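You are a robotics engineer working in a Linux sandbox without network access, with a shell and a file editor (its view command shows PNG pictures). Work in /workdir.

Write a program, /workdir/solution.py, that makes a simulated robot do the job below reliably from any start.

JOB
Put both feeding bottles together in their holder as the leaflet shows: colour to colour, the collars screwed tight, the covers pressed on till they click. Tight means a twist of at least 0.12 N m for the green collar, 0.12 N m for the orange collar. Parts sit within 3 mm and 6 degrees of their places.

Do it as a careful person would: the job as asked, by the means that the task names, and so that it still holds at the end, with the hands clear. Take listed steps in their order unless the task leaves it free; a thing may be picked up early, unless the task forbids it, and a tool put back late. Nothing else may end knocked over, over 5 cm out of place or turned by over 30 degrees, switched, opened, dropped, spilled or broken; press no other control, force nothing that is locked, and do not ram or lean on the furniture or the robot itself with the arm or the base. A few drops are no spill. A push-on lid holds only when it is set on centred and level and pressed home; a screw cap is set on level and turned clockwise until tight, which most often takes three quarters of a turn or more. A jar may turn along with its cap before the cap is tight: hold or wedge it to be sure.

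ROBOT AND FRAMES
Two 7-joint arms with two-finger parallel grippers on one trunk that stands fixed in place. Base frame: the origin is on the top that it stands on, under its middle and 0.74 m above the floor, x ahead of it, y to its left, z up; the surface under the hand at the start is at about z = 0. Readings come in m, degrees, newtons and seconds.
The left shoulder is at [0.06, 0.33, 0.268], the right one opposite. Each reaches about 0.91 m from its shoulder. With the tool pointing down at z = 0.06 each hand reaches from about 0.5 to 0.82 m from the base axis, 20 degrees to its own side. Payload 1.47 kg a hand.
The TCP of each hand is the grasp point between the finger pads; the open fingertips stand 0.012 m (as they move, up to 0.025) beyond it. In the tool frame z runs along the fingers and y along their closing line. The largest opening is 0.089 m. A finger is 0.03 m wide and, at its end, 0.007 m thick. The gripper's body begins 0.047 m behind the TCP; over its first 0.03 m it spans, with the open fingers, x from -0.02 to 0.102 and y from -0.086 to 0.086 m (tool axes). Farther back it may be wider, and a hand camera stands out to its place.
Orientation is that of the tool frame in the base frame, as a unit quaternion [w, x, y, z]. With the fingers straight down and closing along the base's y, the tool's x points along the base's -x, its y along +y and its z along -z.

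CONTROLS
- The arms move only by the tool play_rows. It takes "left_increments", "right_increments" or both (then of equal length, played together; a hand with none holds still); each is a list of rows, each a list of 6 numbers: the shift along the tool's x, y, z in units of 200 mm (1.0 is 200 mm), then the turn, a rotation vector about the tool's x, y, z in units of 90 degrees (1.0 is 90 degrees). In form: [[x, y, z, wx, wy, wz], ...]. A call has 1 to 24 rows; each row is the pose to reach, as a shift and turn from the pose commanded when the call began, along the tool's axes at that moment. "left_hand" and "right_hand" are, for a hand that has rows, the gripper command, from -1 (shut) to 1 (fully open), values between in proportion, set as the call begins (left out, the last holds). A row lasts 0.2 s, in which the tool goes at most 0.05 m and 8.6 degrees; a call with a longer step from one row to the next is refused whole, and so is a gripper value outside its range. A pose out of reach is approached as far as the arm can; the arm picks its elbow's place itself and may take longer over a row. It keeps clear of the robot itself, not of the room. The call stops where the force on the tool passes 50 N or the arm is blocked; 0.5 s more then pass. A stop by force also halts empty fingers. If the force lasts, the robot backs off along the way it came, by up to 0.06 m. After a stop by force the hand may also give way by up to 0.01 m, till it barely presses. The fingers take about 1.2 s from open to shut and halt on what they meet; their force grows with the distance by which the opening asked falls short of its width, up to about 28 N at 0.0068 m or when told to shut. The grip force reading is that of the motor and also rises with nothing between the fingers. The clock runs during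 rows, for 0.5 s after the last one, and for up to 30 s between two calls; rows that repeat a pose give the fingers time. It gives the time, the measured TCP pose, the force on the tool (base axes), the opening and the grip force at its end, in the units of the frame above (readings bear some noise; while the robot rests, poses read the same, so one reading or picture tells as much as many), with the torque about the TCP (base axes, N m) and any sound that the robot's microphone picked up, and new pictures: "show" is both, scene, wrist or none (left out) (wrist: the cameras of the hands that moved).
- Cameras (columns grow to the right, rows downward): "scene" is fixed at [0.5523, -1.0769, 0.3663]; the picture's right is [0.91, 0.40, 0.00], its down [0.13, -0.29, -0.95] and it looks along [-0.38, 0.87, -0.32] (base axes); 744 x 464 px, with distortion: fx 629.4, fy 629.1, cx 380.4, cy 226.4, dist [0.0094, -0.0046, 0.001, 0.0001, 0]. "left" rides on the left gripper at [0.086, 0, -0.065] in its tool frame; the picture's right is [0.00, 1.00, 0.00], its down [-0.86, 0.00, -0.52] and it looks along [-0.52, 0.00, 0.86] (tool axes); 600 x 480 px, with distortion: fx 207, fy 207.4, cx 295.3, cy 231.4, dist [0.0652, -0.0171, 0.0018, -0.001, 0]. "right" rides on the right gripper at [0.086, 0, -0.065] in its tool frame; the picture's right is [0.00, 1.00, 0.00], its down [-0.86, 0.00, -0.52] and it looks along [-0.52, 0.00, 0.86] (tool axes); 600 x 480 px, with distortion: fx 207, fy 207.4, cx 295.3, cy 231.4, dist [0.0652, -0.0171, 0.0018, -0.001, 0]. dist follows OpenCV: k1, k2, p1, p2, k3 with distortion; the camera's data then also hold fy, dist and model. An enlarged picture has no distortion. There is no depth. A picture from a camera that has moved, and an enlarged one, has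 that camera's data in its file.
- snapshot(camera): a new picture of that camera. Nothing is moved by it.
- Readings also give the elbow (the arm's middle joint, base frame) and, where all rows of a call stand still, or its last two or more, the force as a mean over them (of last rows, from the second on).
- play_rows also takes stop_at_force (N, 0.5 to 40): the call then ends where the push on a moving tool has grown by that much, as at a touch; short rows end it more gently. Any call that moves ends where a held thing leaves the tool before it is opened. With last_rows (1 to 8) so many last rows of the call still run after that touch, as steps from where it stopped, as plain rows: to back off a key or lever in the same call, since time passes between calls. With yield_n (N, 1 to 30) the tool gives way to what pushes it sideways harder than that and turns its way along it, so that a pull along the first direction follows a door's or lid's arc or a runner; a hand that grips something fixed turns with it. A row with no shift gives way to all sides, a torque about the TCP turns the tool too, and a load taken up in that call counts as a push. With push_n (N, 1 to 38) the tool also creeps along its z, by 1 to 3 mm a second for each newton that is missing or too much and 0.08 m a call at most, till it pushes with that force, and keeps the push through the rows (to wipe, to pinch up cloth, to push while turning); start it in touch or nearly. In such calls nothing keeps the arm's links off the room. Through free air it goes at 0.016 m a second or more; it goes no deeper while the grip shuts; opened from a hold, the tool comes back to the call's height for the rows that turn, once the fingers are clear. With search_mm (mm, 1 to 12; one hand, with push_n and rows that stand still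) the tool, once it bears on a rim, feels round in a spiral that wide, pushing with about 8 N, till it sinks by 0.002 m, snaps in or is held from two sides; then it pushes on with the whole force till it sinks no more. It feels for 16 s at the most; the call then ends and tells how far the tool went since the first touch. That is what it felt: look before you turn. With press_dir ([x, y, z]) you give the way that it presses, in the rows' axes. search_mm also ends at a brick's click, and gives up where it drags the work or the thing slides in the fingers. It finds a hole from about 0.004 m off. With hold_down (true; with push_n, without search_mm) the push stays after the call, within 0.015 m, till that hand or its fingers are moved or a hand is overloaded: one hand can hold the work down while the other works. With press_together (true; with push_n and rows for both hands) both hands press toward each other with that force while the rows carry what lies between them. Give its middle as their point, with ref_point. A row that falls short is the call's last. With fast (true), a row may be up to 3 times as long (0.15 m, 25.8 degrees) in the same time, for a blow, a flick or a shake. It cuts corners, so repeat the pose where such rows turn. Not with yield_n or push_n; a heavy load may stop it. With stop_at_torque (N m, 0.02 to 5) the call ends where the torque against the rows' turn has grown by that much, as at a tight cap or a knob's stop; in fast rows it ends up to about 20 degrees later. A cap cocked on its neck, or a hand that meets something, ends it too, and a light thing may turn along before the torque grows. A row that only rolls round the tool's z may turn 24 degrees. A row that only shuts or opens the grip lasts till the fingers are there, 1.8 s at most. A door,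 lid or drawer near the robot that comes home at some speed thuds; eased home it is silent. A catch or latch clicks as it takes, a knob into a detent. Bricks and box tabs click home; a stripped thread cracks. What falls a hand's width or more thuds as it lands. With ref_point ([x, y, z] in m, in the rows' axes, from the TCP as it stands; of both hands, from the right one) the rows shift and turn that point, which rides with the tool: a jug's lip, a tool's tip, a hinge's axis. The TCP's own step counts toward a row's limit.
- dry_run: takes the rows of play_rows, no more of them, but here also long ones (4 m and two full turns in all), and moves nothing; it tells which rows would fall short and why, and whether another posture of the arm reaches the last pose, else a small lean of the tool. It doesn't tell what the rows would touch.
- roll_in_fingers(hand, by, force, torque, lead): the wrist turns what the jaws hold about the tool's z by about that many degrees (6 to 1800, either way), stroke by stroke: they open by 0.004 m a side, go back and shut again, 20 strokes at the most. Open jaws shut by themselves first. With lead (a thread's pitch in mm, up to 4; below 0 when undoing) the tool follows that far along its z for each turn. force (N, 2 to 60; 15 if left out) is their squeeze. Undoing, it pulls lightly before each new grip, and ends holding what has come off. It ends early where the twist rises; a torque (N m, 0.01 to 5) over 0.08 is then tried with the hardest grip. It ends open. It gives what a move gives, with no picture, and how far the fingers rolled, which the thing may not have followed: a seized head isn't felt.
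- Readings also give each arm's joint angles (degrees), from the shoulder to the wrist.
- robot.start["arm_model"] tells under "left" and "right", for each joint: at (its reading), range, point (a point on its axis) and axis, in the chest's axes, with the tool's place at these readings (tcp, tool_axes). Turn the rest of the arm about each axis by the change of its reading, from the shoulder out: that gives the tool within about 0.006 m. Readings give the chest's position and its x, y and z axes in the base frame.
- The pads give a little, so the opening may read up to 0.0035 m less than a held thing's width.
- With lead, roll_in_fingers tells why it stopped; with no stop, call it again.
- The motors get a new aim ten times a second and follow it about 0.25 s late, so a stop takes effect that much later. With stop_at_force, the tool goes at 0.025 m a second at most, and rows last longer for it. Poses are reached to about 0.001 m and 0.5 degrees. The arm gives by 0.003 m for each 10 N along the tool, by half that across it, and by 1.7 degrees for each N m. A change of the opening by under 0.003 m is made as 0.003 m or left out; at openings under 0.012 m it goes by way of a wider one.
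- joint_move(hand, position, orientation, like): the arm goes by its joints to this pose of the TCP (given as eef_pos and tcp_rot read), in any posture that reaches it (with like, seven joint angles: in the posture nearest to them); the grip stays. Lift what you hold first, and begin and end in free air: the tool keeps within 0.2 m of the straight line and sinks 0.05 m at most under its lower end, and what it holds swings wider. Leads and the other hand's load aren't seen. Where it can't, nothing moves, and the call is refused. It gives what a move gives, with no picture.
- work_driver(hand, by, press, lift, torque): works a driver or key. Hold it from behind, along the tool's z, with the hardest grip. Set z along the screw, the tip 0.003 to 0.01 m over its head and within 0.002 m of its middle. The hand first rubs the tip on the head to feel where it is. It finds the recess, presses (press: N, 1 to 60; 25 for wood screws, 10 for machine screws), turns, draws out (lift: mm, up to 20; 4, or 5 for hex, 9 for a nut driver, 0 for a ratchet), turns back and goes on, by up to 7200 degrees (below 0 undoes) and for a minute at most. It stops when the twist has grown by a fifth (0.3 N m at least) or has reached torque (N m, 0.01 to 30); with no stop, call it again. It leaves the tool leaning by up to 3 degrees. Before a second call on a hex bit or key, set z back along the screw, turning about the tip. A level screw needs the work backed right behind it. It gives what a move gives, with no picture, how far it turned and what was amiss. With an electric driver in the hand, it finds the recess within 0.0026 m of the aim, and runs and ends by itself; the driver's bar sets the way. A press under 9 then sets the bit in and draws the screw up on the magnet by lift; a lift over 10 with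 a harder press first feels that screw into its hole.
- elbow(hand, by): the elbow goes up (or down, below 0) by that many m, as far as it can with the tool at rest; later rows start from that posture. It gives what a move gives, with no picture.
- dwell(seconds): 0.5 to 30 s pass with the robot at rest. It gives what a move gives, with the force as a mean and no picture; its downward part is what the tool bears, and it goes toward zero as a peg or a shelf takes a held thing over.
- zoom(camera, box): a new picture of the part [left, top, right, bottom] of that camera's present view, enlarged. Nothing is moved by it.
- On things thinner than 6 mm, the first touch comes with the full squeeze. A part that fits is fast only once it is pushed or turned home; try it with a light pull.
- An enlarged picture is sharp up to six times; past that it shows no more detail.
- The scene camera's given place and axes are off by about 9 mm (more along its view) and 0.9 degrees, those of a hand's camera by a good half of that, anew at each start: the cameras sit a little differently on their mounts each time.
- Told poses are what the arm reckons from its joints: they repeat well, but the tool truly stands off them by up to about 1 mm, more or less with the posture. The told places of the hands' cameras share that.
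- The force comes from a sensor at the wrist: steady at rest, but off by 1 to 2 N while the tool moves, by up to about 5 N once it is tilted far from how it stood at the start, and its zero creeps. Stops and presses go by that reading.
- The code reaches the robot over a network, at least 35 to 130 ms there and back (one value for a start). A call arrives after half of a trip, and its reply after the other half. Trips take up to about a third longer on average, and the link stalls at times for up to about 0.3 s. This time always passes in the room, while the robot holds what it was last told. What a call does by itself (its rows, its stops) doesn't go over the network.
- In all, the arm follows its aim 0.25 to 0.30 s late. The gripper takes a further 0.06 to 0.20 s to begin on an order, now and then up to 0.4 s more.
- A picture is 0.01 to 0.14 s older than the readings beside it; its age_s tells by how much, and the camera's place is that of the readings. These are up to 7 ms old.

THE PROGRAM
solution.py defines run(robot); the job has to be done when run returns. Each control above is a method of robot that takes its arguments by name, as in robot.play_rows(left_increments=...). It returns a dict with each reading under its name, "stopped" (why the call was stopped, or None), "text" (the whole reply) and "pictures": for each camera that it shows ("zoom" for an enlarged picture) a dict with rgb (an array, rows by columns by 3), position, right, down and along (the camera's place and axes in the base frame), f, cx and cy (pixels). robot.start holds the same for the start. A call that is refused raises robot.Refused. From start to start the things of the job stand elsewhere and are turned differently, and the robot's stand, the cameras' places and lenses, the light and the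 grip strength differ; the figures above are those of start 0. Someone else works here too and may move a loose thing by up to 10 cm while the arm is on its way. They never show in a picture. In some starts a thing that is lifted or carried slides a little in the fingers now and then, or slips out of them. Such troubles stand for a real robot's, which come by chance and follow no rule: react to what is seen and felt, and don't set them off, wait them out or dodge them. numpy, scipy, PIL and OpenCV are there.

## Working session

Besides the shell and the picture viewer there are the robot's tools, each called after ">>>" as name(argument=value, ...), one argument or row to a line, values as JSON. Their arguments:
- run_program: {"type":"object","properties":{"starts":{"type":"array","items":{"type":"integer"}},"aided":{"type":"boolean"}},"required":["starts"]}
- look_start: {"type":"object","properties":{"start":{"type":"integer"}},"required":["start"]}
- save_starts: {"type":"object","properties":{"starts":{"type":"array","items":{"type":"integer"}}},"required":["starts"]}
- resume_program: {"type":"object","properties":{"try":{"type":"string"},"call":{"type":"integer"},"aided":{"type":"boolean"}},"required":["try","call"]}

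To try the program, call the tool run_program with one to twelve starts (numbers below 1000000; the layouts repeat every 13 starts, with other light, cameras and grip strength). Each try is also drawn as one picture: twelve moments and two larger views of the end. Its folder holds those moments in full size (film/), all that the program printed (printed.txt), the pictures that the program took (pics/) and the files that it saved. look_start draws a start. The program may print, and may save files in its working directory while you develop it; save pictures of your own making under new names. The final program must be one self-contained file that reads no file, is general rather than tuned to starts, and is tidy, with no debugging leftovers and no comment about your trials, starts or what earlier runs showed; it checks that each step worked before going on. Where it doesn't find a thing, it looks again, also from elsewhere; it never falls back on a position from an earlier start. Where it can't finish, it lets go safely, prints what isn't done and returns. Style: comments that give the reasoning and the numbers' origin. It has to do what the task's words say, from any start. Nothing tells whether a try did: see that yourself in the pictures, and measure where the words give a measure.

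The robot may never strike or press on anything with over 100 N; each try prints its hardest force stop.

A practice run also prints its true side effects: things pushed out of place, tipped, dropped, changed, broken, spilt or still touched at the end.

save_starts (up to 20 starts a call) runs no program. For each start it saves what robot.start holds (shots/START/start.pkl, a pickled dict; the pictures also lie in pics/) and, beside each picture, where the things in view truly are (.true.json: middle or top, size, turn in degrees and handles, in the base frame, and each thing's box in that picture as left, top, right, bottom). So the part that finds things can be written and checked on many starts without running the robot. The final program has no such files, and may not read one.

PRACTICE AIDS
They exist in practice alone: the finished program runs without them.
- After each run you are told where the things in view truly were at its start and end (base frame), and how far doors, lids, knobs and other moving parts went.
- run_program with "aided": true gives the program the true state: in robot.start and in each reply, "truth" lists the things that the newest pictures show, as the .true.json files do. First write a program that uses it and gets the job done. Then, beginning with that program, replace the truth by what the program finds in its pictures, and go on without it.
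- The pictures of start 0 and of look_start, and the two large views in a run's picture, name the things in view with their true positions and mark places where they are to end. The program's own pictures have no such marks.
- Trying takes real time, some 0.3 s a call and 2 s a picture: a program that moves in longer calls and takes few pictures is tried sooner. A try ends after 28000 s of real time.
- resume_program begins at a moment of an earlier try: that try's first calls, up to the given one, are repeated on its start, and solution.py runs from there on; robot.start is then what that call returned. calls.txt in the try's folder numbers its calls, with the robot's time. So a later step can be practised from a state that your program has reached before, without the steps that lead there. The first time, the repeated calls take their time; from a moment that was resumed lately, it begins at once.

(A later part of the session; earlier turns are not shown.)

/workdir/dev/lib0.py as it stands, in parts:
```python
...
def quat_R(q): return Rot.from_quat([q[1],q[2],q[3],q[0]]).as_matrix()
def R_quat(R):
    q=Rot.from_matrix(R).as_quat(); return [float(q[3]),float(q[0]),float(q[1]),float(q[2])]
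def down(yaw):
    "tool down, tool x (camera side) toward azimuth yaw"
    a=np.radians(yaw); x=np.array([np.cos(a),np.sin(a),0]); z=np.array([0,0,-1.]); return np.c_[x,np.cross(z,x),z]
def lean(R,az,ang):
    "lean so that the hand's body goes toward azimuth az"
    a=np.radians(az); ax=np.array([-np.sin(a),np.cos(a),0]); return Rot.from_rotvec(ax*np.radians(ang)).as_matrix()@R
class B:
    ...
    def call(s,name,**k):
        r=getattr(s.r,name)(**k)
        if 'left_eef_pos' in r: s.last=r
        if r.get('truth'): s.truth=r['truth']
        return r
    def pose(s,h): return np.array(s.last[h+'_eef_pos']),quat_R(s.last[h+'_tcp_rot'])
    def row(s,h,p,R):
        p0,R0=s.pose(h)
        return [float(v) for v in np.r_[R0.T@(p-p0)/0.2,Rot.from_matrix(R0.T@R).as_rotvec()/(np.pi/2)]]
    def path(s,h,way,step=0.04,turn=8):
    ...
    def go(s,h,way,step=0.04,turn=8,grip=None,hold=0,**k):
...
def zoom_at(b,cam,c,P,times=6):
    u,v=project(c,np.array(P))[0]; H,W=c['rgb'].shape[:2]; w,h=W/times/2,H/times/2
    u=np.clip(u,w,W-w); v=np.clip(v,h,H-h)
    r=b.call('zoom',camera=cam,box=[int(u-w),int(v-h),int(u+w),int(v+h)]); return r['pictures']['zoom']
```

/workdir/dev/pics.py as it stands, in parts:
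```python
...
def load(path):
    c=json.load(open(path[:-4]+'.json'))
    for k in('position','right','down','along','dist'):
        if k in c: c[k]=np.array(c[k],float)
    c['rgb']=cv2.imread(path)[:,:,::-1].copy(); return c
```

View /workdir/out/m1.png

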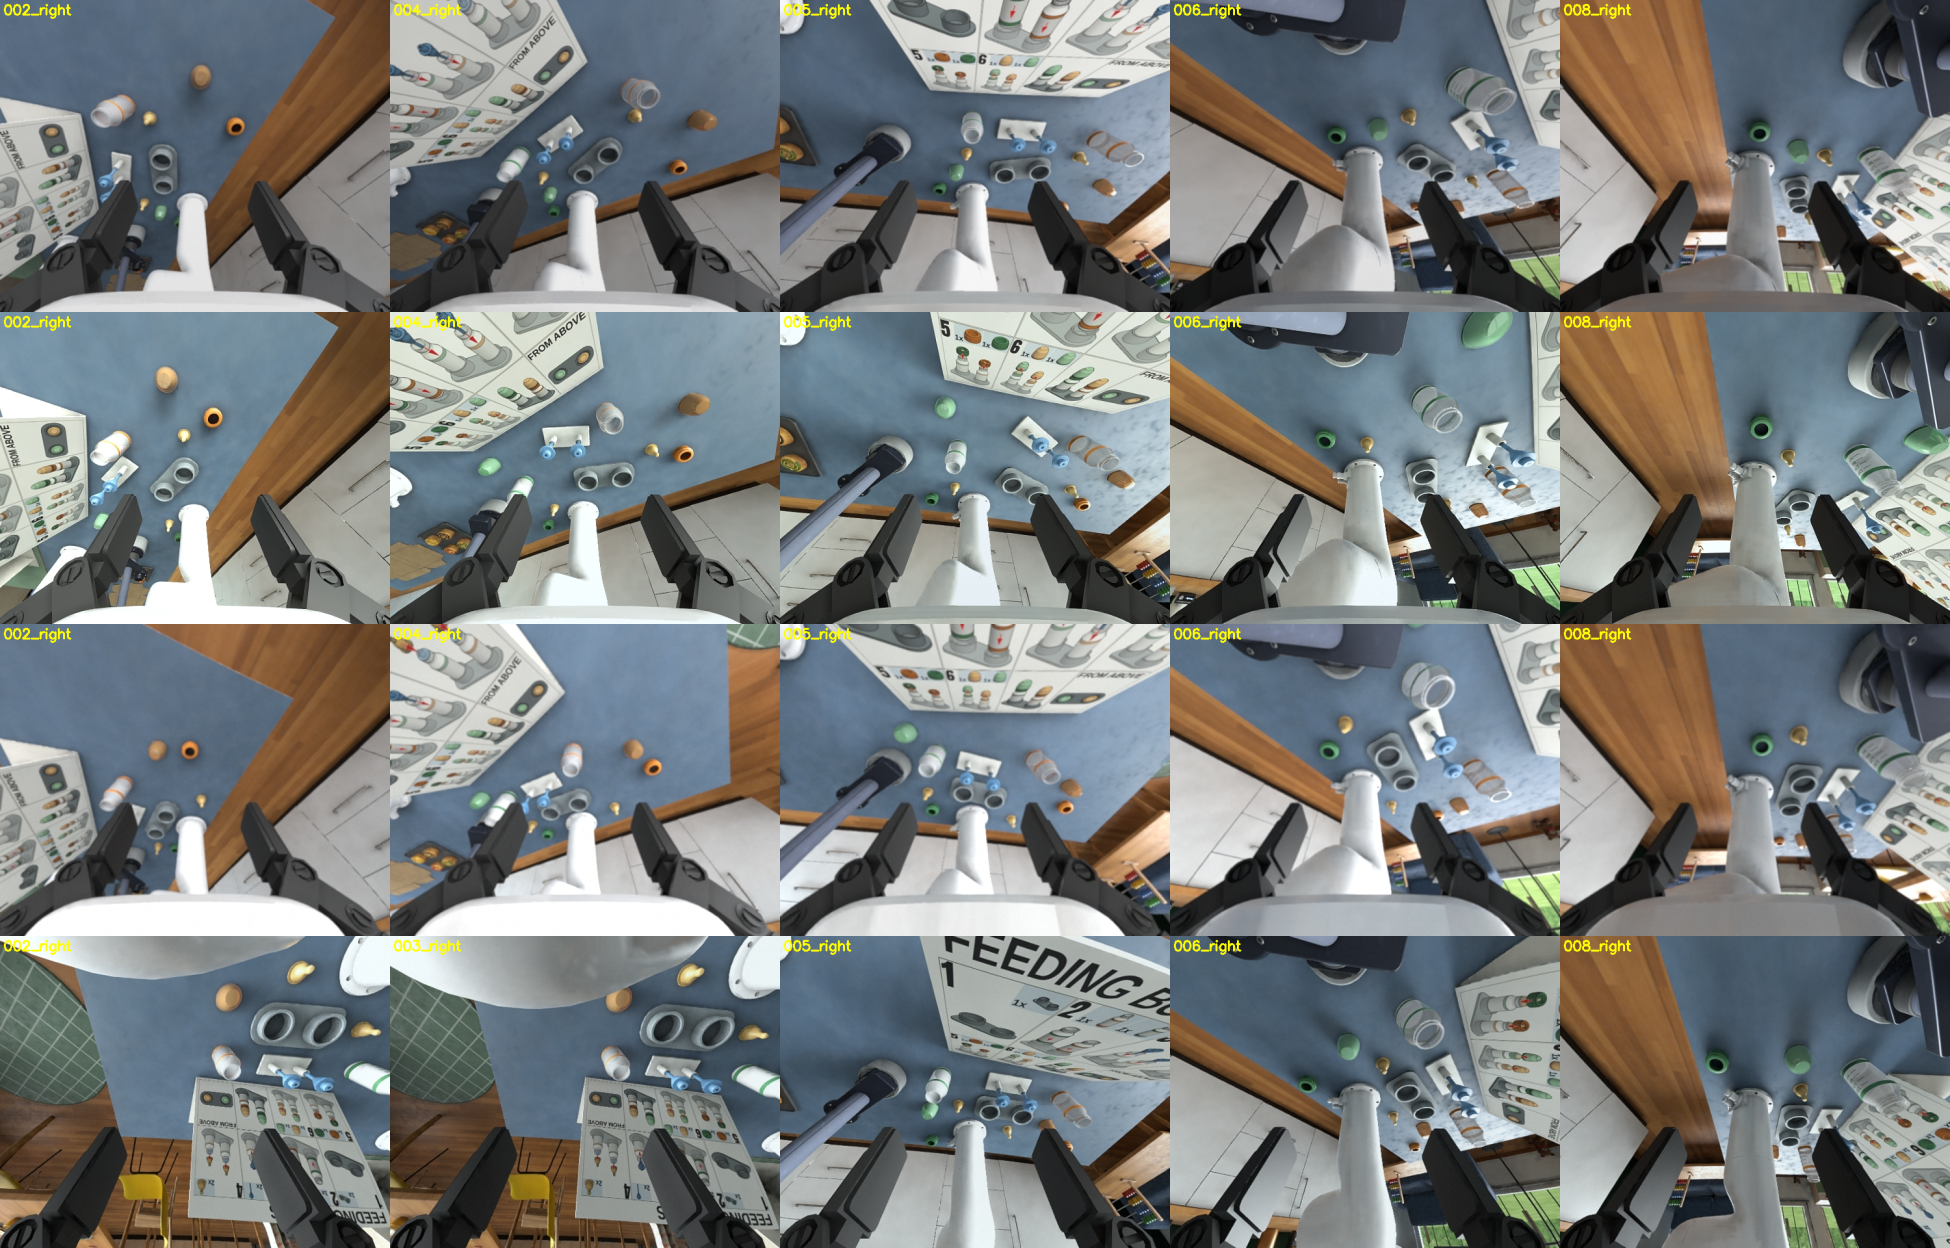

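```bash
cd /workdir; python3 - <<'E'
import pickle,sys,numpy as np
sys.path.insert(0,'dev'); from lib0 import *
for s in range(20):
    if s==9: continue
    st=pickle.load(open(f'/workdir/shots/{s}/start.pkl','rb')); c=st['pictures']['right']; R=quat_R(st['right_tcp_rot'])
    print(s,st['right_joint angles'],st['left_joint angles'],R.T@(c['position']-st['right_eef_pos']),c['f'],c['cx'],c['cy'])
E
cat > dev/e7.py <<'E'
S=np.array([0.06,-0.33,0]); Z=np.array([0,0,1.])
def cyl(r,az,z,rel=0,L=0):
    a=np.radians(az); return S+r*np.array([np.cos(a),np.sin(a),0])+z*Z, lean(down(az+rel),az+rel,L)
def run(robot):
    b=B(robot); h='right'
    print(b.last['right_joint angles'],b.last['right_eef_pos'],b.last['left_joint angles'],b.last['left_eef_pos'])
    def show(tag,r):
        s=f"{tag} t={r.get('clock')} p={np.array(r.get('right_eef_pos',[0]))*1000} q={r.get('right_tcp_rot')} j={r.get('right_joint angles')}"
        for c in r.get('pictures',{}).values():
            q,R=b.pose(h); s+=f" cam={R.T@(c['position']-q)*1000}"
        print(s)
    b.go('left',[(b.pose('left')[0]*[1,1,0]+0.42*Z,None),([0.33,0.25,0.42],None)])
    p,R=cyl(0.4,-25,0.33)
    r=b.call('joint_move',hand=h,position=p.tolist(),orientation=R_quat(R),like=[-25,-20,0,130,0,70,0]); show('jm',r); print(p)
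    p,R=cyl(0.3,-10,0.25,20); print(p*1000)
    show('go',b.go(h,[(p,R)],step=0.06,turn=14,hold=1,fast=True,show='wrist'))
    show('zoom',b.call('zoom',camera=h,box=[200,200,300,280]))
    show('dwell',b.call('dwell',seconds=0.5))
    show('dwell',b.call('dwell',seconds=0.5))
    show('snap',b.call('snapshot',camera=h))
    for i in range(3): show('corr',b.go(h,[(p,R)],hold=1))
    for i in range(3): show('still',b.call('play_rows',right_increments=[[0]*6]))
    for i in range(4): show('0.3mm',b.call('play_rows',right_increments=[[0.0003/0.2,0,0,0,0,0]]))
E
cat dev/lib0.py dev/e7.py > solution.py
```

```text
0 [-60.8, -21.0, 31.3, 124.3, 11.3, 74.2, 145.7] [46.8, 7.1, 4.2, 89.8, -0.5, 83.1, -129.0] [ 0.0859  0.0004 -0.0643] 207.0 295.3 231.4
1 [-59.4, -28.2, 29.9, 125.1, 13.8, 80.1, 145.1] [46.4, 5.5, 2.8, 107.7, -0.3, 67.0, -130.7] [ 0.086   0.0006 -0.0641] 207.0 295.3 231.4
2 [-58.6, -22.1, 31.5, 127.4, 11.9, 72.2, 147.2] [47.4, 8.5, 4.4, 87.0, -0.6, 84.5, -128.2] [ 0.0867  0.0002 -0.0643] 207.0 295.3 231.4
3 [-61.3, -22.3, 28.9, 121.6, 10.8, 78.4, 143.6] [38.0, 2.7, 10.2, 101.7, -0.5, 75.6, -131.7] [ 0.0855 -0.0003 -0.0643] 207.0 295.3 231.4
4 [-53.7, -24.4, 15.7, 124.1, 6.5, 79.5, 139.4] [28.3, 10.8, 14.0, 95.1, -2.7, 74.4, -137.2] [ 0.0856  0.     -0.0642] 207.0 295.3 231.4
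5 [-61.8, -22.1, 30.4, 124.9, 11.4, 74.7, 143.8] [47.9, 7.0, 2.9, 91.3, -0.3, 81.7, -129.1] [ 0.0859 -0.0005 -0.0641] 207.0 295.3 231.4
6 [-73.6, -18.5, 44.9, 118.4, 13.4, 75.3, 146.4] [38.7, 19.0, 8.9, 88.6, -3.0, 72.6, -132.0] [ 0.0861 -0.0009 -0.0643] 207.0 295.3 231.4
7 [-56.2, -37.4, 28.3, 125.9, 16.7, 88.1, 146.4] [28.3, 8.7, 12.3, 90.4, -1.9, 81.1, -139.2] [ 0.0854 -0.     -0.0644] 207.0 295.3 231.4
8 [-62.6, -23.5, 28.1, 123.0, 11.1, 78.1, 141.1] [34.8, 13.1, 8.5, 94.2, -2.0, 72.9, -136.3] [ 0.0862 -0.0002 -0.0639] 207.0 295.3 231.4
10 [-66.8, -22.2, 36.7, 128.0, 13.8, 70.7, 143.2] [34.0, 12.3, 9.0, 91.7, -2.0, 76.2, -136.7] [ 0.0862 -0.0006 -0.0643] 207.0 295.3 231.4
11 [-69.9, -20.4, 44.2, 123.5, 14.8, 72.1, 147.8] [29.0, 11.6, 13.9, 83.5, -2.7, 85.2, -137.1] [ 0.0858  0.0005 -0.0642] 207.0 295.3 231.4
12 [-73.1, 53.8, 98.1, 109.5, -53.3, 84.7, -142.7] [44.6, 7.2, 6.5, 88.5, -0.8, 84.3, -128.9] [ 0.0858  0.0006 -0.0643] 207.0 295.3 231.4
13 [-56.0, -31.6, 21.7, 127.4, 11.3, 82.5, 141.3] [33.5, 10.5, 8.1, 89.9, -1.5, 79.8, -138.2] [ 0.0863  0.0008 -0.0639] 207.0 295.3 231.4
14 [-51.4, -19.8, 13.1, 118.3, 4.4, 81.1, 140.2] [38.9, 18.9, 8.6, 88.5, -2.9, 72.8, -132.2] [ 0.0879 -0.0003 -0.0638] 207.0 295.3 231.4
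15 [-53.6, -43.6, 19.2, 144.0, 13.4, 78.4, 137.8] [43.7, 19.5, 3.4, 87.8, -1.2, 72.7, -132.7] [ 0.0864 -0.0006 -0.0646] 207.0 295.3 231.4
16 [-58.3, -32.8, 23.3, 123.5, 12.4, 87.3, 141.0] [33.6, 11.4, 8.8, 92.2, -1.8, 76.5, -137.4] [ 0.0854  0.0004 -0.0642] 207.0 295.3 231.4
17 [-55.9, -20.9, 30.6, 117.7, 10.6, 80.6, 151.3] [28.2, 8.7, 12.5, 93.0, -1.9, 78.6, -139.1] [ 0.0866  0.0005 -0.0641] 207.0 295.3 231.4
18 [-53.1, -24.2, 15.7, 125.1, 6.5, 78.3, 140.0] [40.1, 3.2, 8.0, 108.1, -0.5, 68.7, -131.7] [ 0.0872  0.0001 -0.0642] 207.0 295.3 231.4
19 [-53.3, -24.0, 15.5, 121.9, 6.3, 81.4, 140.1] [48.5, 8.1, 3.3, 95.3, -0.5, 76.6, -128.1] [ 0.0872 -0.0005 -0.0645] 207.0 295.3 231.4
```

>>> run_program(
  starts=[35],
)

```text
start 35: the program ran to its end; ended at 20 s after 17 calls; force stops 0; side effects: none; picture: runs/014_start35/film.png
truly, at the start (base frame, m): bottle holder middle [0.221, -0.303, 0.017], turned -44.0 degrees; green feeding bottle middle [0.131, -0.085, 0.056], turned -52.0 degrees; vent tube middle [0.251, -0.194, 0.059], turned -45.0 degrees; teat middle [0.105, -0.198, 0.021], turned -56.0 degrees; orange feeding bottle middle [0.388, -0.354, 0.056], turned -68.0 degrees; vent tube middle [0.301, -0.244, 0.059], turned -45.0 degrees; teat middle [0.184, -0.399, 0.021], turned -12.0 degrees; green collar middle [-0.088, -0.279, 0.011], turned 44.0 degrees; green teat cover middle [0.019, -0.157, 0.023], turned 47.0 degrees; orange collar middle [0.334, -0.607, 0.011], turned 37.0 degrees; orange teat cover middle [0.312, -0.452, 0.023], turned 76.0 degrees; feeding bottle leaflet middle [0.408, -0.127, 0.133], turned -47.0 degrees; drying stand middle [0.276, -0.219, 0.022], turned -45.0 degrees
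truly, at the end (base frame, m): bottle holder middle [0.221, -0.303, 0.017], turned -44.0 degrees; green feeding bottle middle [0.131, -0.085, 0.056], turned -52.0 degrees; vent tube middle [0.251, -0.194, 0.059], turned -45.0 degrees; teat middle [0.105, -0.198, 0.021], turned -56.0 degrees; orange feeding bottle middle [0.388, -0.354, 0.056], turned -68.0 degrees; vent tube middle [0.301, -0.244, 0.059], turned -45.0 degrees; teat middle [0.184, -0.399, 0.021], turned -12.0 degrees; green collar middle [-0.088, -0.279, 0.011], turned 44.0 degrees; green teat cover middle [0.019, -0.157, 0.023], turned 47.0 degrees; orange collar middle [0.334, -0.607, 0.011], turned 37.0 degrees; orange teat cover middle [0.312, -0.452, 0.023], turned 76.0 degrees; drying stand middle [0.276, -0.219, 0.022], turned -45.0 degrees; feeding bottle leaflet middle [0.408, -0.127, 0.133], turned -47.0 degrees
[80.8, -50.2, -55.9, 122.9, -39.3, 90.8, -143.1] [0.4333, -0.3297, 0.2958] [45.7, 2.3, 2.2, 103.0, -0.2, 74.7, -132.2] [0.3897, -0.0335, 0.2963]
jm t=6.9 p=[ 422.2 -499.1  329.9] q=[0.001, 0.976, -0.217, 0.001] j=[-24.0, -15.5, -0.8, 116.2, -0.3, 79.2, 0.4]
[ 0.4225 -0.499   0.33  ]
[ 355.4423 -382.0945  250.    ]
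go t=8.4 p=[ 355.2 -381.9  250.1] q=[0.0, 0.996, 0.087, 0.0] j=[-12.7, -35.0, 2.3, 144.5, 1.4, 70.5, -21.3] cam=[ 86.9792  -0.934  -64.2   ]
zoom t=None p=[0] q=None j=None cam=[ 87.0312  -1.2295 -64.2   ]
dwell t=9.6 p=[ 355.3 -381.9  250.2] q=[0.0, 0.996, 0.087, 0.0] j=[-12.7, -34.9, 2.3, 144.4, 1.4, 70.5, -21.3]
dwell t=10.8 p=[ 355.3 -381.9  250.2] q=[0.0, 0.996, 0.087, 0.0] j=[-12.7, -35.0, 2.3, 144.4, 1.4, 70.5, -21.3]
snap t=None p=[0] q=None j=None cam=[ 86.9792  -0.934  -64.1   ]
corr t=12.0 p=[ 355.3 -381.9  250.2] q=[0.0, 0.996, 0.087, 0.0] j=[-12.7, -35.0, 2.3, 144.4, 1.4, 70.5, -21.3]
corr t=13.0 p=[ 355.3 -381.9  250.2] q=[0.0, 0.996, 0.087, 0.0] j=[-12.7, -35.0, 2.3, 144.4, 1.4, 70.5, -21.3]
corr t=14.1 p=[ 355.8 -382.9  250.2] q=[0.0, 0.996, 0.087, 0.0] j=[-12.8, -34.8, 2.2, 144.3, 1.3, 70.5, -21.4]
still t=15.0 p=[ 355.8 -382.8  250.2] q=[0.0, 0.996, 0.087, 0.0] j=[-12.7, -34.8, 2.2, 144.4, 1.3, 70.5, -21.4]
still t=15.9 p=[ 355.8 -382.8  250.2] q=[0.0, 0.996, 0.087, 0.0] j=[-12.7, -34.8, 2.2, 144.4, 1.3, 70.5, -21.4]
still t=16.8 p=[ 355.8 -382.8  250.2] q=[0.0, 0.996, 0.087, 0.0] j=[-12.7, -34.8, 2.2, 144.4, 1.3, 70.5, -21.4]
0.3mm t=17.7 p=[ 355.8 -382.8  250.2] q=[0.0, 0.996, 0.087, 0.0] j=[-12.7, -34.8, 2.2, 144.4, 1.3, 70.5, -21.4]
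0.3mm t=18.5 p=[ 356.8 -382.5  250.1] q=[0.0, 0.996, 0.087, 0.0] j=[-12.7, -34.6, 2.3, 144.2, 1.3, 70.4, -21.3]
0.3mm t=19.4 p=[ 356.7 -382.6  250.2] q=[0.0, 0.996, 0.087, 0.0] j=[-12.7, -34.6, 2.3, 144.2, 1.3, 70.4, -21.3]
0.3mm t=20.3 p=[ 356.7 -382.6  250.1] q=[0.0, 0.996, 0.087, 0.0] j=[-12.7, -34.6, 2.3, 144.2, 1.3, 70.4, -21.3]
```

```bash
cd /workdir; D=$(ls -d runs/* | tail -1); head -6 $D/printed.txt | cut -c1-250
```

```text
[80.8, -50.2, -55.9, 122.9, -39.3, 90.8, -143.1] [0.4333, -0.3297, 0.2958] [45.7, 2.3, 2.2, 103.0, -0.2, 74.7, -132.2] [0.3897, -0.0335, 0.2963]
jm t=6.9 p=[ 422.2 -499.1  329.9] q=[0.001, 0.976, -0.217, 0.001] j=[-24.0, -15.5, -0.8, 116.2, -0.3, 79.2, 0.4]
[ 0.4225 -0.499   0.33  ]
[ 355.4423 -382.0945  250.    ]
go t=8.4 p=[ 355.2 -381.9  250.1] q=[0.0, 0.996, 0.087, 0.0] j=[-12.7, -35.0, 2.3, 144.5, 1.4, 70.5, -21.3] cam=[ 86.9792  -0.934  -64.2   ]
zoom t=None p=[0] q=None j=None cam=[ 87.0312  -1.2295 -64.2   ]
```

```bash
cd /workdir
cat > dev/e8.py <<'E'
S=np.array([0.06,-0.33,0]); Z=np.array([0,0,1.])
def cyl(r,az,z,rel=0,L=0):
    a=np.radians(az); return S+r*np.array([np.cos(a),np.sin(a),0])+z*Z, lean(down(az+rel),az+rel,L)
class D(B):
    cmd=None
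    def pose(s,h): return s.cmd if h=='right' and s.cmd else B.pose(s,h)
    def mv(s,way,step=0.06,turn=14,**k):
        P=s.path('right',way,step,turn); P+=[P[-1]]
        r=s.call('play_rows',right_increments=[s.row('right',*x) for x in P],fast=True,**k); s.cmd=P[-1]
        if 'out of reach' in r['text'] or r['stopped']: print(r['text'][-300:]); s.cmd=B.pose(s,'right')
        return r
def run(robot):
    b=D(robot); h='right'; seen={}; out=[]
    def note(tag,c):
        for t in b.truth: seen[(t['name'],tuple(np.round(t['centre'],2)))]=t
        out.append(dict(tag=tag,cam=c,cmd=b.cmd,meas=B.pose(b,h),joints=b.last['right_joint angles'],width=b.last['right_width']))
    note('start',robot.start['pictures'][h])
    pl,Rl=b.pose('left'); pr,Rr=b.pose('right')
    L=b.path('left',[(pl*[1,1,0]+0.42*Z,Rl),(np.array([0.33,0.25,0.42]),Rl)],0.048)
    Rr_=b.path('right',[(pr*[1,1,0]+0.36*Z,Rr)],0.048); Rr_+=[Rr_[-1]]*(len(L)-len(Rr_))
    b.call('play_rows',left_increments=[b.row('left',*x) for x in L],right_increments=[b.row('right',*x) for x in Rr_])
    p,R=cyl(0.36,-25,0.36)
    b.call('joint_move',hand=h,position=p.tolist(),orientation=R_quat(R),like=[-25,-20,0,120,0,80,0]); b.cmd=(p,R)
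    for v in ((0.2,130,0.22,0,0),(0.22,90,0.24,0,0),(0.28,55,0.30),(0.30,15,0.30),(0.38,-25,0.28))[::-1]:
        note('survey',b.mv([cyl(*v)],show='wrist')['pictures'][h])
    p=np.array([t for t in seen.values() if t['name']=='orange collar'][0]['centre'])*[1,1,0]
    az=np.degrees(np.arctan2(*(p-S)[1::-1]))
    b.mv([cyl(0.22,90,0.26),cyl(0.25,45,0.26),cyl(0.28,0,0.26),(p+0.22*Z,down(az))])
    c0=robot.start['pictures'][h]
    def cam():
        q,R=b.cmd
        return dict(c0,position=q+R@[0.086,0,-0.0642],right=R@[0,1,0],down=R@[-0.856,0,-0.517],along=R@[-0.517,0,0.856])
    for rel,z,dx,dy in ((0,0.22,0,0),(110,0.22,-0.05,0.06),(110,0.14,0,0),(0,0.14,-0.04,-0.06),(-110,0.14,0,0),(0,0.14,0,0)):
        R=down(az+rel)
        b.mv([(p+z*Z+R@[dx,dy,0],R)],turn=18); note('cal',zoom_at(b,h,cam(),p+0.011*Z,5))
    for d in ((0.002,0,0),(0,0.002,0),(0,0,0),(0,0,-0.03),(0.0004,0,-0.03),(0,0,0)):
        b.mv([(p+0.14*Z+d,R)],step=0.03); note('small',zoom_at(b,h,cam(),p+0.011*Z,5))
    pickle.dump((out,list(seen.values())),open('data.pkl','wb'))
E
cat dev/lib0.py dev/e8.py > solution.py
```

```text
(no output)
```

>>> run_program(
  starts=[40,42,43,44,46,47,48,49,50,51],
  aided=true,
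)

```text
start 40: the program ran to its end; ended at 37 s after 32 calls; force stops 0; side effects: none; picture: runs/015_start40/film.png
truly, at the start (base frame, m): bottle holder middle [0.248, -0.311, 0.017], turned -31.0 degrees; green feeding bottle middle [0.279, -0.12, 0.056], turned -61.0 degrees; vent tube middle [0.372, -0.203, 0.059], turned -57.0 degrees; teat middle [0.111, -0.173, 0.021], turned -55.0 degrees; orange feeding bottle middle [0.437, -0.434, 0.056], turned -44.0 degrees; vent tube middle [0.411, -0.261, 0.059], turned -57.0 degrees; teat middle [0.247, -0.487, 0.021], turned -78.0 degrees; green collar middle [0.017, -0.119, 0.011], turned 68.0 degrees; green teat cover middle [0.173, -0.112, 0.023], turned 51.0 degrees; orange collar middle [0.355, -0.527, 0.011], turned 43.0 degrees; orange teat cover middle [0.534, -0.492, 0.023], turned 82.0 degrees; feeding bottle leaflet middle [0.458, -0.049, 0.133], turned -47.0 degrees; drying stand middle [0.391, -0.232, 0.022], turned -57.0 degrees
truly, at the end (base frame, m): bottle holder middle [0.248, -0.311, 0.017], turned -31.0 degrees; green feeding bottle middle [0.279, -0.12, 0.056], turned -61.0 degrees; vent tube middle [0.372, -0.203, 0.059], turned -57.0 degrees; teat middle [0.111, -0.173, 0.021], turned -55.0 degrees; orange feeding bottle middle [0.437, -0.434, 0.056], turned -44.0 degrees; vent tube middle [0.411, -0.261, 0.059], turned -57.0 degrees; teat middle [0.247, -0.487, 0.021], turned -78.0 degrees; green collar middle [0.017, -0.119, 0.011], turned 68.0 degrees; green teat cover middle [0.173, -0.112, 0.023], turned 51.0 degrees; orange collar middle [0.355, -0.527, 0.011], turned 43.0 degrees; orange teat cover middle [0.534, -0.492, 0.023], turned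 82.0 degrees; drying stand middle [0.391, -0.232, 0.022], turned -57.0 degrees

start 42: the program ran to its end; ended at 37 s after 32 calls; force stops 0; side effects: none; picture: runs/015_start42/film.png
truly, at the start (base frame, m): bottle holder middle [0.221, -0.289, 0.017], turned -42.0 degrees; green feeding bottle middle [0.283, -0.13, 0.056], turned -53.0 degrees; vent tube middle [0.338, -0.194, 0.059], turned -56.0 degrees; teat middle [0.141, -0.13, 0.021], turned -14.0 degrees; orange feeding bottle middle [0.463, -0.355, 0.056], turned -83.0 degrees; vent tube middle [0.377, -0.252, 0.059], turned -56.0 degrees; teat middle [0.292, -0.52, 0.021], turned -25.0 degrees; green teat cover middle [0.163, -0.049, 0.023], turned 46.0 degrees; orange collar middle [0.387, -0.59, 0.011], turned 32.0 degrees; orange teat cover middle [0.477, -0.511, 0.023], turned 69.0 degrees; feeding bottle leaflet middle [0.54, -0.14, 0.133], turned -51.0 degrees; drying stand middle [0.358, -0.223, 0.022], turned -56.0 degrees
truly, at the end (base frame, m): bottle holder middle [0.221, -0.289, 0.017], turned -42.0 degrees; green feeding bottle middle [0.283, -0.13, 0.056], turned -53.0 degrees; vent tube middle [0.338, -0.194, 0.059], turned -56.0 degrees; teat middle [0.141, -0.13, 0.021], turned -14.0 degrees; orange feeding bottle middle [0.463, -0.355, 0.056], turned -83.0 degrees; vent tube middle [0.377, -0.252, 0.059], turned -56.0 degrees; teat middle [0.292, -0.52, 0.021], turned -25.0 degrees; green collar middle [0.016, -0.169, 0.011], turned 26.0 degrees; green teat cover middle [0.163, -0.049, 0.023], turned 46.0 degrees; orange collar middle [0.387, -0.59, 0.011], turned 32.0 degrees; orange teat cover middle [0.477, -0.511, 0.023], turned 69.0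 degrees; drying stand middle [0.358, -0.223, 0.022], turned -56.0 degrees

start 43: the program ran to its end; ended at 38 s after 32 calls; force stops 0; side effects: none; picture: runs/015_start43/film.png
truly, at the start (base frame, m): bottle holder middle [0.251, -0.285, 0.017], turned -53.0 degrees; green feeding bottle middle [0.192, -0.081, 0.056], turned -45.0 degrees; vent tube middle [0.322, -0.195, 0.059], turned -45.0 degrees; teat middle [0.159, -0.15, 0.021], turned -18.0 degrees; orange feeding bottle middle [0.404, -0.364, 0.056], turned -47.0 degrees; vent tube middle [0.371, -0.244, 0.059], turned -45.0 degrees; teat middle [0.26, -0.461, 0.021], turned -79.0 degrees; green collar middle [0.012, -0.091, 0.011], turned 44.0 degrees; green teat cover middle [0.113, -0.015, 0.023], turned 34.0 degrees; orange collar middle [0.4, -0.517, 0.011], turned 15.0 degrees; orange teat cover middle [0.445, -0.428, 0.023], turned 61.0 degrees; feeding bottle leaflet middle [0.444, -0.08, 0.133], turned -50.0 degrees; drying stand middle [0.346, -0.219, 0.022], turned -45.0 degrees
truly, at the end (base frame, m): bottle holder middle [0.251, -0.285, 0.017], turned -53.0 degrees; green feeding bottle middle [0.192, -0.081, 0.056], turned -45.0 degrees; vent tube middle [0.322, -0.195, 0.059], turned -45.0 degrees; teat middle [0.159, -0.15, 0.021], turned -18.0 degrees; orange feeding bottle middle [0.404, -0.364, 0.056], turned -47.0 degrees; vent tube middle [0.371, -0.244, 0.059], turned -45.0 degrees; teat middle [0.26, -0.461, 0.021], turned -79.0 degrees; green collar middle [0.012, -0.091, 0.011], turned 44.0 degrees; green teat cover middle [0.113, -0.015, 0.023], turned 34.0 degrees; orange collar middle [0.4, -0.517, 0.011], turned 15.0 degrees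; orange teat cover middle [0.445, -0.428, 0.023], turned 61.0 degrees; drying stand middle [0.346, -0.219, 0.022], turned -45.0 degrees; feeding bottle leaflet middle [0.444, -0.08, 0.133], turned -50.0 degrees

start 44: the program ran to its end; ended at 38 s after 32 calls; force stops 0; side effects: none; picture: runs/015_start44/film.png
truly, at the start (base frame, m): bottle holder middle [0.248, -0.306, 0.017], turned -65.0 degrees; green feeding bottle middle [0.251, -0.084, 0.056], turned -33.0 degrees; vent tube middle [0.33, -0.141, 0.059], turned -50.0 degrees; teat middle [0.083, -0.212, 0.021], turned -45.0 degrees; orange feeding bottle middle [0.447, -0.278, 0.056], turned -53.0 degrees; vent tube middle [0.375, -0.195, 0.059], turned -50.0 degrees; teat middle [0.34, -0.504, 0.021], turned -45.0 degrees; green teat cover middle [0.141, -0.051, 0.023], turned 18.0 degrees; orange collar middle [0.447, -0.424, 0.011], turned 44.0 degrees; orange teat cover middle [0.519, -0.502, 0.023], turned 57.0 degrees; feeding bottle leaflet middle [0.429, -0.022, 0.133], turned -45.0 degrees; drying stand middle [0.353, -0.168, 0.022], turned -50.0 degrees
truly, at the end (base frame, m): bottle holder middle [0.248, -0.306, 0.017], turned -65.0 degrees; green feeding bottle middle [0.251, -0.084, 0.056], turned -33.0 degrees; vent tube middle [0.33, -0.141, 0.059], turned -50.0 degrees; teat middle [0.083, -0.212, 0.021], turned -45.0 degrees; orange feeding bottle middle [0.447, -0.278, 0.056], turned -53.0 degrees; vent tube middle [0.375, -0.195, 0.059], turned -50.0 degrees; teat middle [0.34, -0.504, 0.021], turned -45.0 degrees; green collar middle [-0.036, -0.234, 0.011], turned 7.0 degrees; green teat cover middle [0.141, -0.051, 0.023], turned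 18.0 degrees; orange collar middle [0.447, -0.424, 0.011], turned 44.0 degrees; orange teat cover middle [0.519, -0.502, 0.023], turned 57.0 degrees; drying stand middle [0.353, -0.168, 0.022], turned -50.0 degrees; feeding bottle leaflet middle [0.429, -0.022, 0.133], turned -45.0 degrees

start 46: the program ran to its end; ended at 37 s after 32 calls; force stops 0; side effects: none; picture: runs/015_start46/film.png
truly, at the start (base frame, m): bottle holder middle [0.217, -0.294, 0.017], turned -34.0 degrees; green feeding bottle middle [0.19, -0.08, 0.056], turned -60.0 degrees; vent tube middle [0.324, -0.225, 0.059], turned -32.0 degrees; teat middle [0.111, -0.152, 0.021], turned -20.0 degrees; orange feeding bottle middle [0.399, -0.371, 0.056], turned -65.0 degrees; vent tube middle [0.384, -0.262, 0.059], turned -32.0 degrees; teat middle [0.37, -0.442, 0.021], turned -56.0 degrees; green collar middle [0.034, -0.118, 0.011], turned 45.0 degrees; green teat cover middle [0.127, -0.009, 0.023], turned 21.0 degrees; orange collar middle [0.337, -0.563, 0.011], turned 63.0 degrees; orange teat cover middle [0.489, -0.555, 0.023], turned 18.0 degrees; feeding bottle leaflet middle [0.537, -0.149, 0.133], turned -56.0 degrees; drying stand middle [0.354, -0.243, 0.022], turned -32.0 degrees
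truly, at the end (base frame, m): bottle holder middle [0.217, -0.294, 0.017], turned -34.0 degrees; green feeding bottle middle [0.19, -0.08, 0.056], turned -60.0 degrees; vent tube middle [0.324, -0.225, 0.059], turned -32.0 degrees; teat middle [0.111, -0.152, 0.021], turned -20.0 degrees; orange feeding bottle middle [0.399, -0.371, 0.056], turned -65.0 degrees; vent tube middle [0.384, -0.262, 0.059], turned -32.0 degrees; teat middle [0.37, -0.442, 0.021], turned -56.0 degrees; green collar middle [0.034, -0.118, 0.011], turned 45.0 degrees; green teat cover middle [0.127, -0.009, 0.023], turned 21.0 degrees; orange collar middle [0.337, -0.563, 0.011], turned 63.0 degrees; orange teat cover middle [0.489, -0.555, 0.023], turned 18.0 degrees; drying stand middle [0.354, -0.243, 0.022], turned -32.0 degrees

start 47: the program ran to its end; ended at 36 s after 32 calls; force stops 0; side effects: none; picture: runs/015_start47/film.png
truly, at the start (base frame, m): bottle holder middle [0.271, -0.319, 0.017], turned -42.0 degrees; green feeding bottle middle [0.24, -0.064, 0.056], turned -25.0 degrees; vent tube middle [0.285, -0.153, 0.059], turned -47.0 degrees; teat middle [0.138, -0.167, 0.021], turned -81.0 degrees; orange feeding bottle middle [0.461, -0.387, 0.056], turned -60.0 degrees; vent tube middle [0.332, -0.204, 0.059], turned -47.0 degrees; teat middle [0.216, -0.473, 0.021], turned -28.0 degrees; green collar middle [0.028, -0.152, 0.011], turned 60.0 degrees; green teat cover middle [0.191, 0.021, 0.023], turned 72.0 degrees; orange collar middle [0.258, -0.534, 0.011], turned 50.0 degrees; orange teat cover middle [0.42, -0.555, 0.023], turned 38.0 degrees; feeding bottle leaflet middle [0.555, -0.156, 0.133], turned -39.0 degrees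; drying stand middle [0.309, -0.178, 0.022], turned -47.0 degrees
truly, at the end (base frame, m): bottle holder middle [0.271, -0.319, 0.017], turned -42.0 degrees; green feeding bottle middle [0.24, -0.064, 0.056], turned -25.0 degrees; vent tube middle [0.285, -0.153, 0.059], turned -47.0 degrees; teat middle [0.138, -0.167, 0.021], turned -81.0 degrees; orange feeding bottle middle [0.461, -0.387, 0.056], turned -60.0 degrees; vent tube middle [0.332, -0.204, 0.059], turned -47.0 degrees; teat middle [0.216, -0.473, 0.021], turned -28.0 degrees; green collar middle [0.028, -0.152, 0.011], turned 60.0 degrees; green teat cover middle [0.191, 0.021, 0.023], turned 72.0 degrees; orange collar middle [0.258, -0.534, 0.011], turned 50.0 degrees; orange teat cover middle [0.42, -0.555, 0.023], turned 38.0 degrees; drying stand middle [0.309, -0.178, 0.022], turned -47.0 degrees

start 48: the program ran to its end; ended at 36 s after 32 calls; force stops 0; side effects: none; picture: runs/015_start48/film.png
truly, at the start (base frame, m): bottle holder middle [0.221, -0.303, 0.017], turned -44.0 degrees; green feeding bottle middle [0.131, -0.085, 0.056], turned -52.0 degrees; vent tube middle [0.251, -0.194, 0.059], turned -45.0 degrees; teat middle [0.105, -0.198, 0.021], turned -56.0 degrees; orange feeding bottle middle [0.388, -0.354, 0.056], turned -68.0 degrees; vent tube middle [0.301, -0.244, 0.059], turned -45.0 degrees; teat middle [0.184, -0.399, 0.021], turned -12.0 degrees; green collar middle [-0.088, -0.279, 0.011], turned 44.0 degrees; orange collar middle [0.334, -0.607, 0.011], turned 37.0 degrees; orange teat cover middle [0.312, -0.452, 0.023], turned 76.0 degrees; feeding bottle leaflet middle [0.408, -0.127, 0.133], turned -47.0 degrees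; drying stand middle [0.276, -0.219, 0.022], turned -45.0 degrees
truly, at the end (base frame, m): bottle holder middle [0.221, -0.303, 0.017], turned -44.0 degrees; green feeding bottle middle [0.131, -0.085, 0.056], turned -52.0 degrees; teat middle [0.105, -0.198, 0.021], turned -56.0 degrees; orange feeding bottle middle [0.388, -0.354, 0.056], turned -68.0 degrees; vent tube middle [0.301, -0.244, 0.059], turned -45.0 degrees; teat middle [0.184, -0.399, 0.021], turned -12.0 degrees; green collar middle [-0.088, -0.279, 0.011], turned 44.0 degrees; green teat cover middle [0.019, -0.157, 0.023], turned 47.0 degrees; orange collar middle [0.334, -0.607, 0.011], turned 37.0 degrees; orange teat cover middle [0.312, -0.452, 0.023], turned 76.0 degrees; drying stand middle [0.276, -0.219, 0.022], turned -45.0 degrees

start 49: the program ran to its end; ended at 38 s after 32 calls; force stops 0; side effects: none; picture: runs/015_start49/film.png
truly, at the start (base frame, m): bottle holder middle [0.249, -0.301, 0.017], turned -52.0 degrees; green feeding bottle middle [0.181, -0.104, 0.056], turned -45.0 degrees; vent tube middle [0.338, -0.211, 0.059], turned -28.0 degrees; teat middle [0.083, -0.211, 0.021], turned -39.0 degrees; orange feeding bottle middle [0.488, -0.38, 0.056], turned -25.0 degrees; vent tube middle [0.4, -0.244, 0.059], turned -28.0 degrees; teat middle [0.345, -0.409, 0.021], turned -55.0 degrees; green collar middle [0.006, -0.175, 0.011], turned 30.0 degrees; green teat cover middle [0.176, 0.0, 0.023], turned 49.0 degrees; orange collar middle [0.331, -0.595, 0.011], turned 56.0 degrees; orange teat cover middle [0.38, -0.481, 0.023], turned 35.0 degrees; feeding bottle leaflet middle [0.481, -0.085, 0.133], turned -48.0 degrees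; drying stand middle [0.369, -0.228, 0.022], turned -28.0 degrees
truly, at the end (base frame, m): bottle holder middle [0.249, -0.301, 0.017], turned -52.0 degrees; green feeding bottle middle [0.181, -0.104, 0.056], turned -45.0 degrees; vent tube middle [0.338, -0.211, 0.059], turned -28.0 degrees; teat middle [0.083, -0.211, 0.021], turned -39.0 degrees; orange feeding bottle middle [0.488, -0.38, 0.056], turned -25.0 degrees; vent tube middle [0.4, -0.244, 0.059], turned -28.0 degrees; teat middle [0.345, -0.409, 0.021], turned -55.0 degrees; green teat cover middle [0.176, 0.0, 0.023], turned 49.0 degrees; orange collar middle [0.331, -0.595, 0.011], turned 56.0 degrees; orange teat cover middle [0.38, -0.481, 0.023], turned 35.0 degrees; drying stand middle [0.369, -0.228, 0.022], turned -28.0 degrees

start 50: the program ran to its end; ended at 36 s after 32 calls; force stops 0; side effects: none; picture: runs/015_start50/film.png
truly, at the start (base frame, m): bottle holder middle [0.245, -0.289, 0.017], turned -61.0 degrees; green feeding bottle middle [0.196, -0.114, 0.056], turned -63.0 degrees; vent tube middle [0.296, -0.143, 0.059], turned -43.0 degrees; teat middle [0.143, -0.164, 0.021], turned -85.0 degrees; orange feeding bottle middle [0.451, -0.282, 0.056], turned -37.0 degrees; vent tube middle [0.347, -0.191, 0.059], turned -43.0 degrees; teat middle [0.413, -0.475, 0.021], turned -68.0 degrees; green collar middle [0.027, -0.193, 0.011], turned 49.0 degrees; green teat cover middle [0.053, -0.09, 0.023], turned 73.0 degrees; orange collar middle [0.418, -0.588, 0.011], turned 45.0 degrees; orange teat cover middle [0.462, -0.384, 0.023], turned 73.0 degrees; feeding bottle leaflet middle [0.45, -0.052, 0.133], turned -49.0 degrees;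 drying stand middle [0.321, -0.167, 0.022], turned -43.0 degrees
truly, at the end (base frame, m): bottle holder middle [0.245, -0.289, 0.017], turned -61.0 degrees; green feeding bottle middle [0.196, -0.114, 0.056], turned -63.0 degrees; vent tube middle [0.296, -0.143, 0.059], turned -43.0 degrees; teat middle [0.143, -0.164, 0.021], turned -85.0 degrees; orange feeding bottle middle [0.451, -0.282, 0.056], turned -37.0 degrees; vent tube middle [0.347, -0.191, 0.059], turned -43.0 degrees; teat middle [0.413, -0.475, 0.021], turned -68.0 degrees; green collar middle [0.027, -0.193, 0.011], turned 49.0 degrees; green teat cover middle [0.053, -0.09, 0.023], turned 73.0 degrees; orange collar middle [0.418, -0.588, 0.011], turned 45.0 degrees; orange teat cover middle [0.462, -0.384, 0.023], turned 73.0 degrees

start 51: the program ran to its end; ended at 38 s after 32 calls; force stops 0; side effects: none; picture: runs/015_start51/film.png
truly, at the start (base frame, m): bottle holder middle [0.322, -0.421, 0.017], turned -74.0 degrees; green feeding bottle middle [0.336, -0.163, 0.056], turned -49.0 degrees; vent tube middle [0.463, -0.276, 0.059], turned -70.0 degrees; teat middle [0.359, -0.248, 0.021], turned -46.0 degrees; orange feeding bottle middle [0.506, -0.481, 0.056], turned -17.0 degrees; vent tube middle [0.487, -0.342, 0.059], turned -70.0 degrees; teat middle [0.427, -0.536, 0.021], turned -82.0 degrees; green collar middle [0.041, -0.22, 0.011], turned 41.0 degrees; green teat cover middle [0.17, -0.254, 0.023], turned 16.0 degrees; orange collar middle [0.463, -0.623, 0.011], turned 53.0 degrees; orange teat cover middle [0.576, -0.548, 0.023], turned 60.0 degrees; feeding bottle leaflet middle [0.593, -0.161, 0.133], turned -39.0 degrees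; drying stand middle [0.475, -0.309, 0.022], turned -70.0 degrees
truly, at the end (base frame, m): bottle holder middle [0.322, -0.421, 0.017], turned -74.0 degrees; green feeding bottle middle [0.336, -0.163, 0.056], turned -49.0 degrees; vent tube middle [0.463, -0.276, 0.059], turned -70.0 degrees; teat middle [0.359, -0.248, 0.021], turned -46.0 degrees; orange feeding bottle middle [0.506, -0.481, 0.056], turned -17.0 degrees; vent tube middle [0.487, -0.342, 0.059], turned -70.0 degrees; teat middle [0.427, -0.536, 0.021], turned -82.0 degrees; green collar middle [0.041, -0.22, 0.011], turned 41.0 degrees; green teat cover middle [0.17, -0.254, 0.023], turned 16.0 degrees; orange collar middle [0.463, -0.623, 0.011], turned 53.0 degrees; orange teat cover middle [0.576, -0.548, 0.023], turned 60.0 degrees; drying stand middle [0.475, -0.309, 0.022], turned -70.0 degrees; tea set leaflet middle [0.328, 0.469, 0.133], turned 135.0 degrees
```

```bash
cd /workdir; ls runs/015*/data.pkl
```

```text
runs/015_start40/data.pkl
runs/015_start42/data.pkl
runs/015_start43/data.pkl
runs/015_start44/data.pkl
runs/015_start46/data.pkl
runs/015_start47/data.pkl
runs/015_start48/data.pkl
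runs/015_start49/data.pkl
runs/015_start50/data.pkl
runs/015_start51/data.pkl
```

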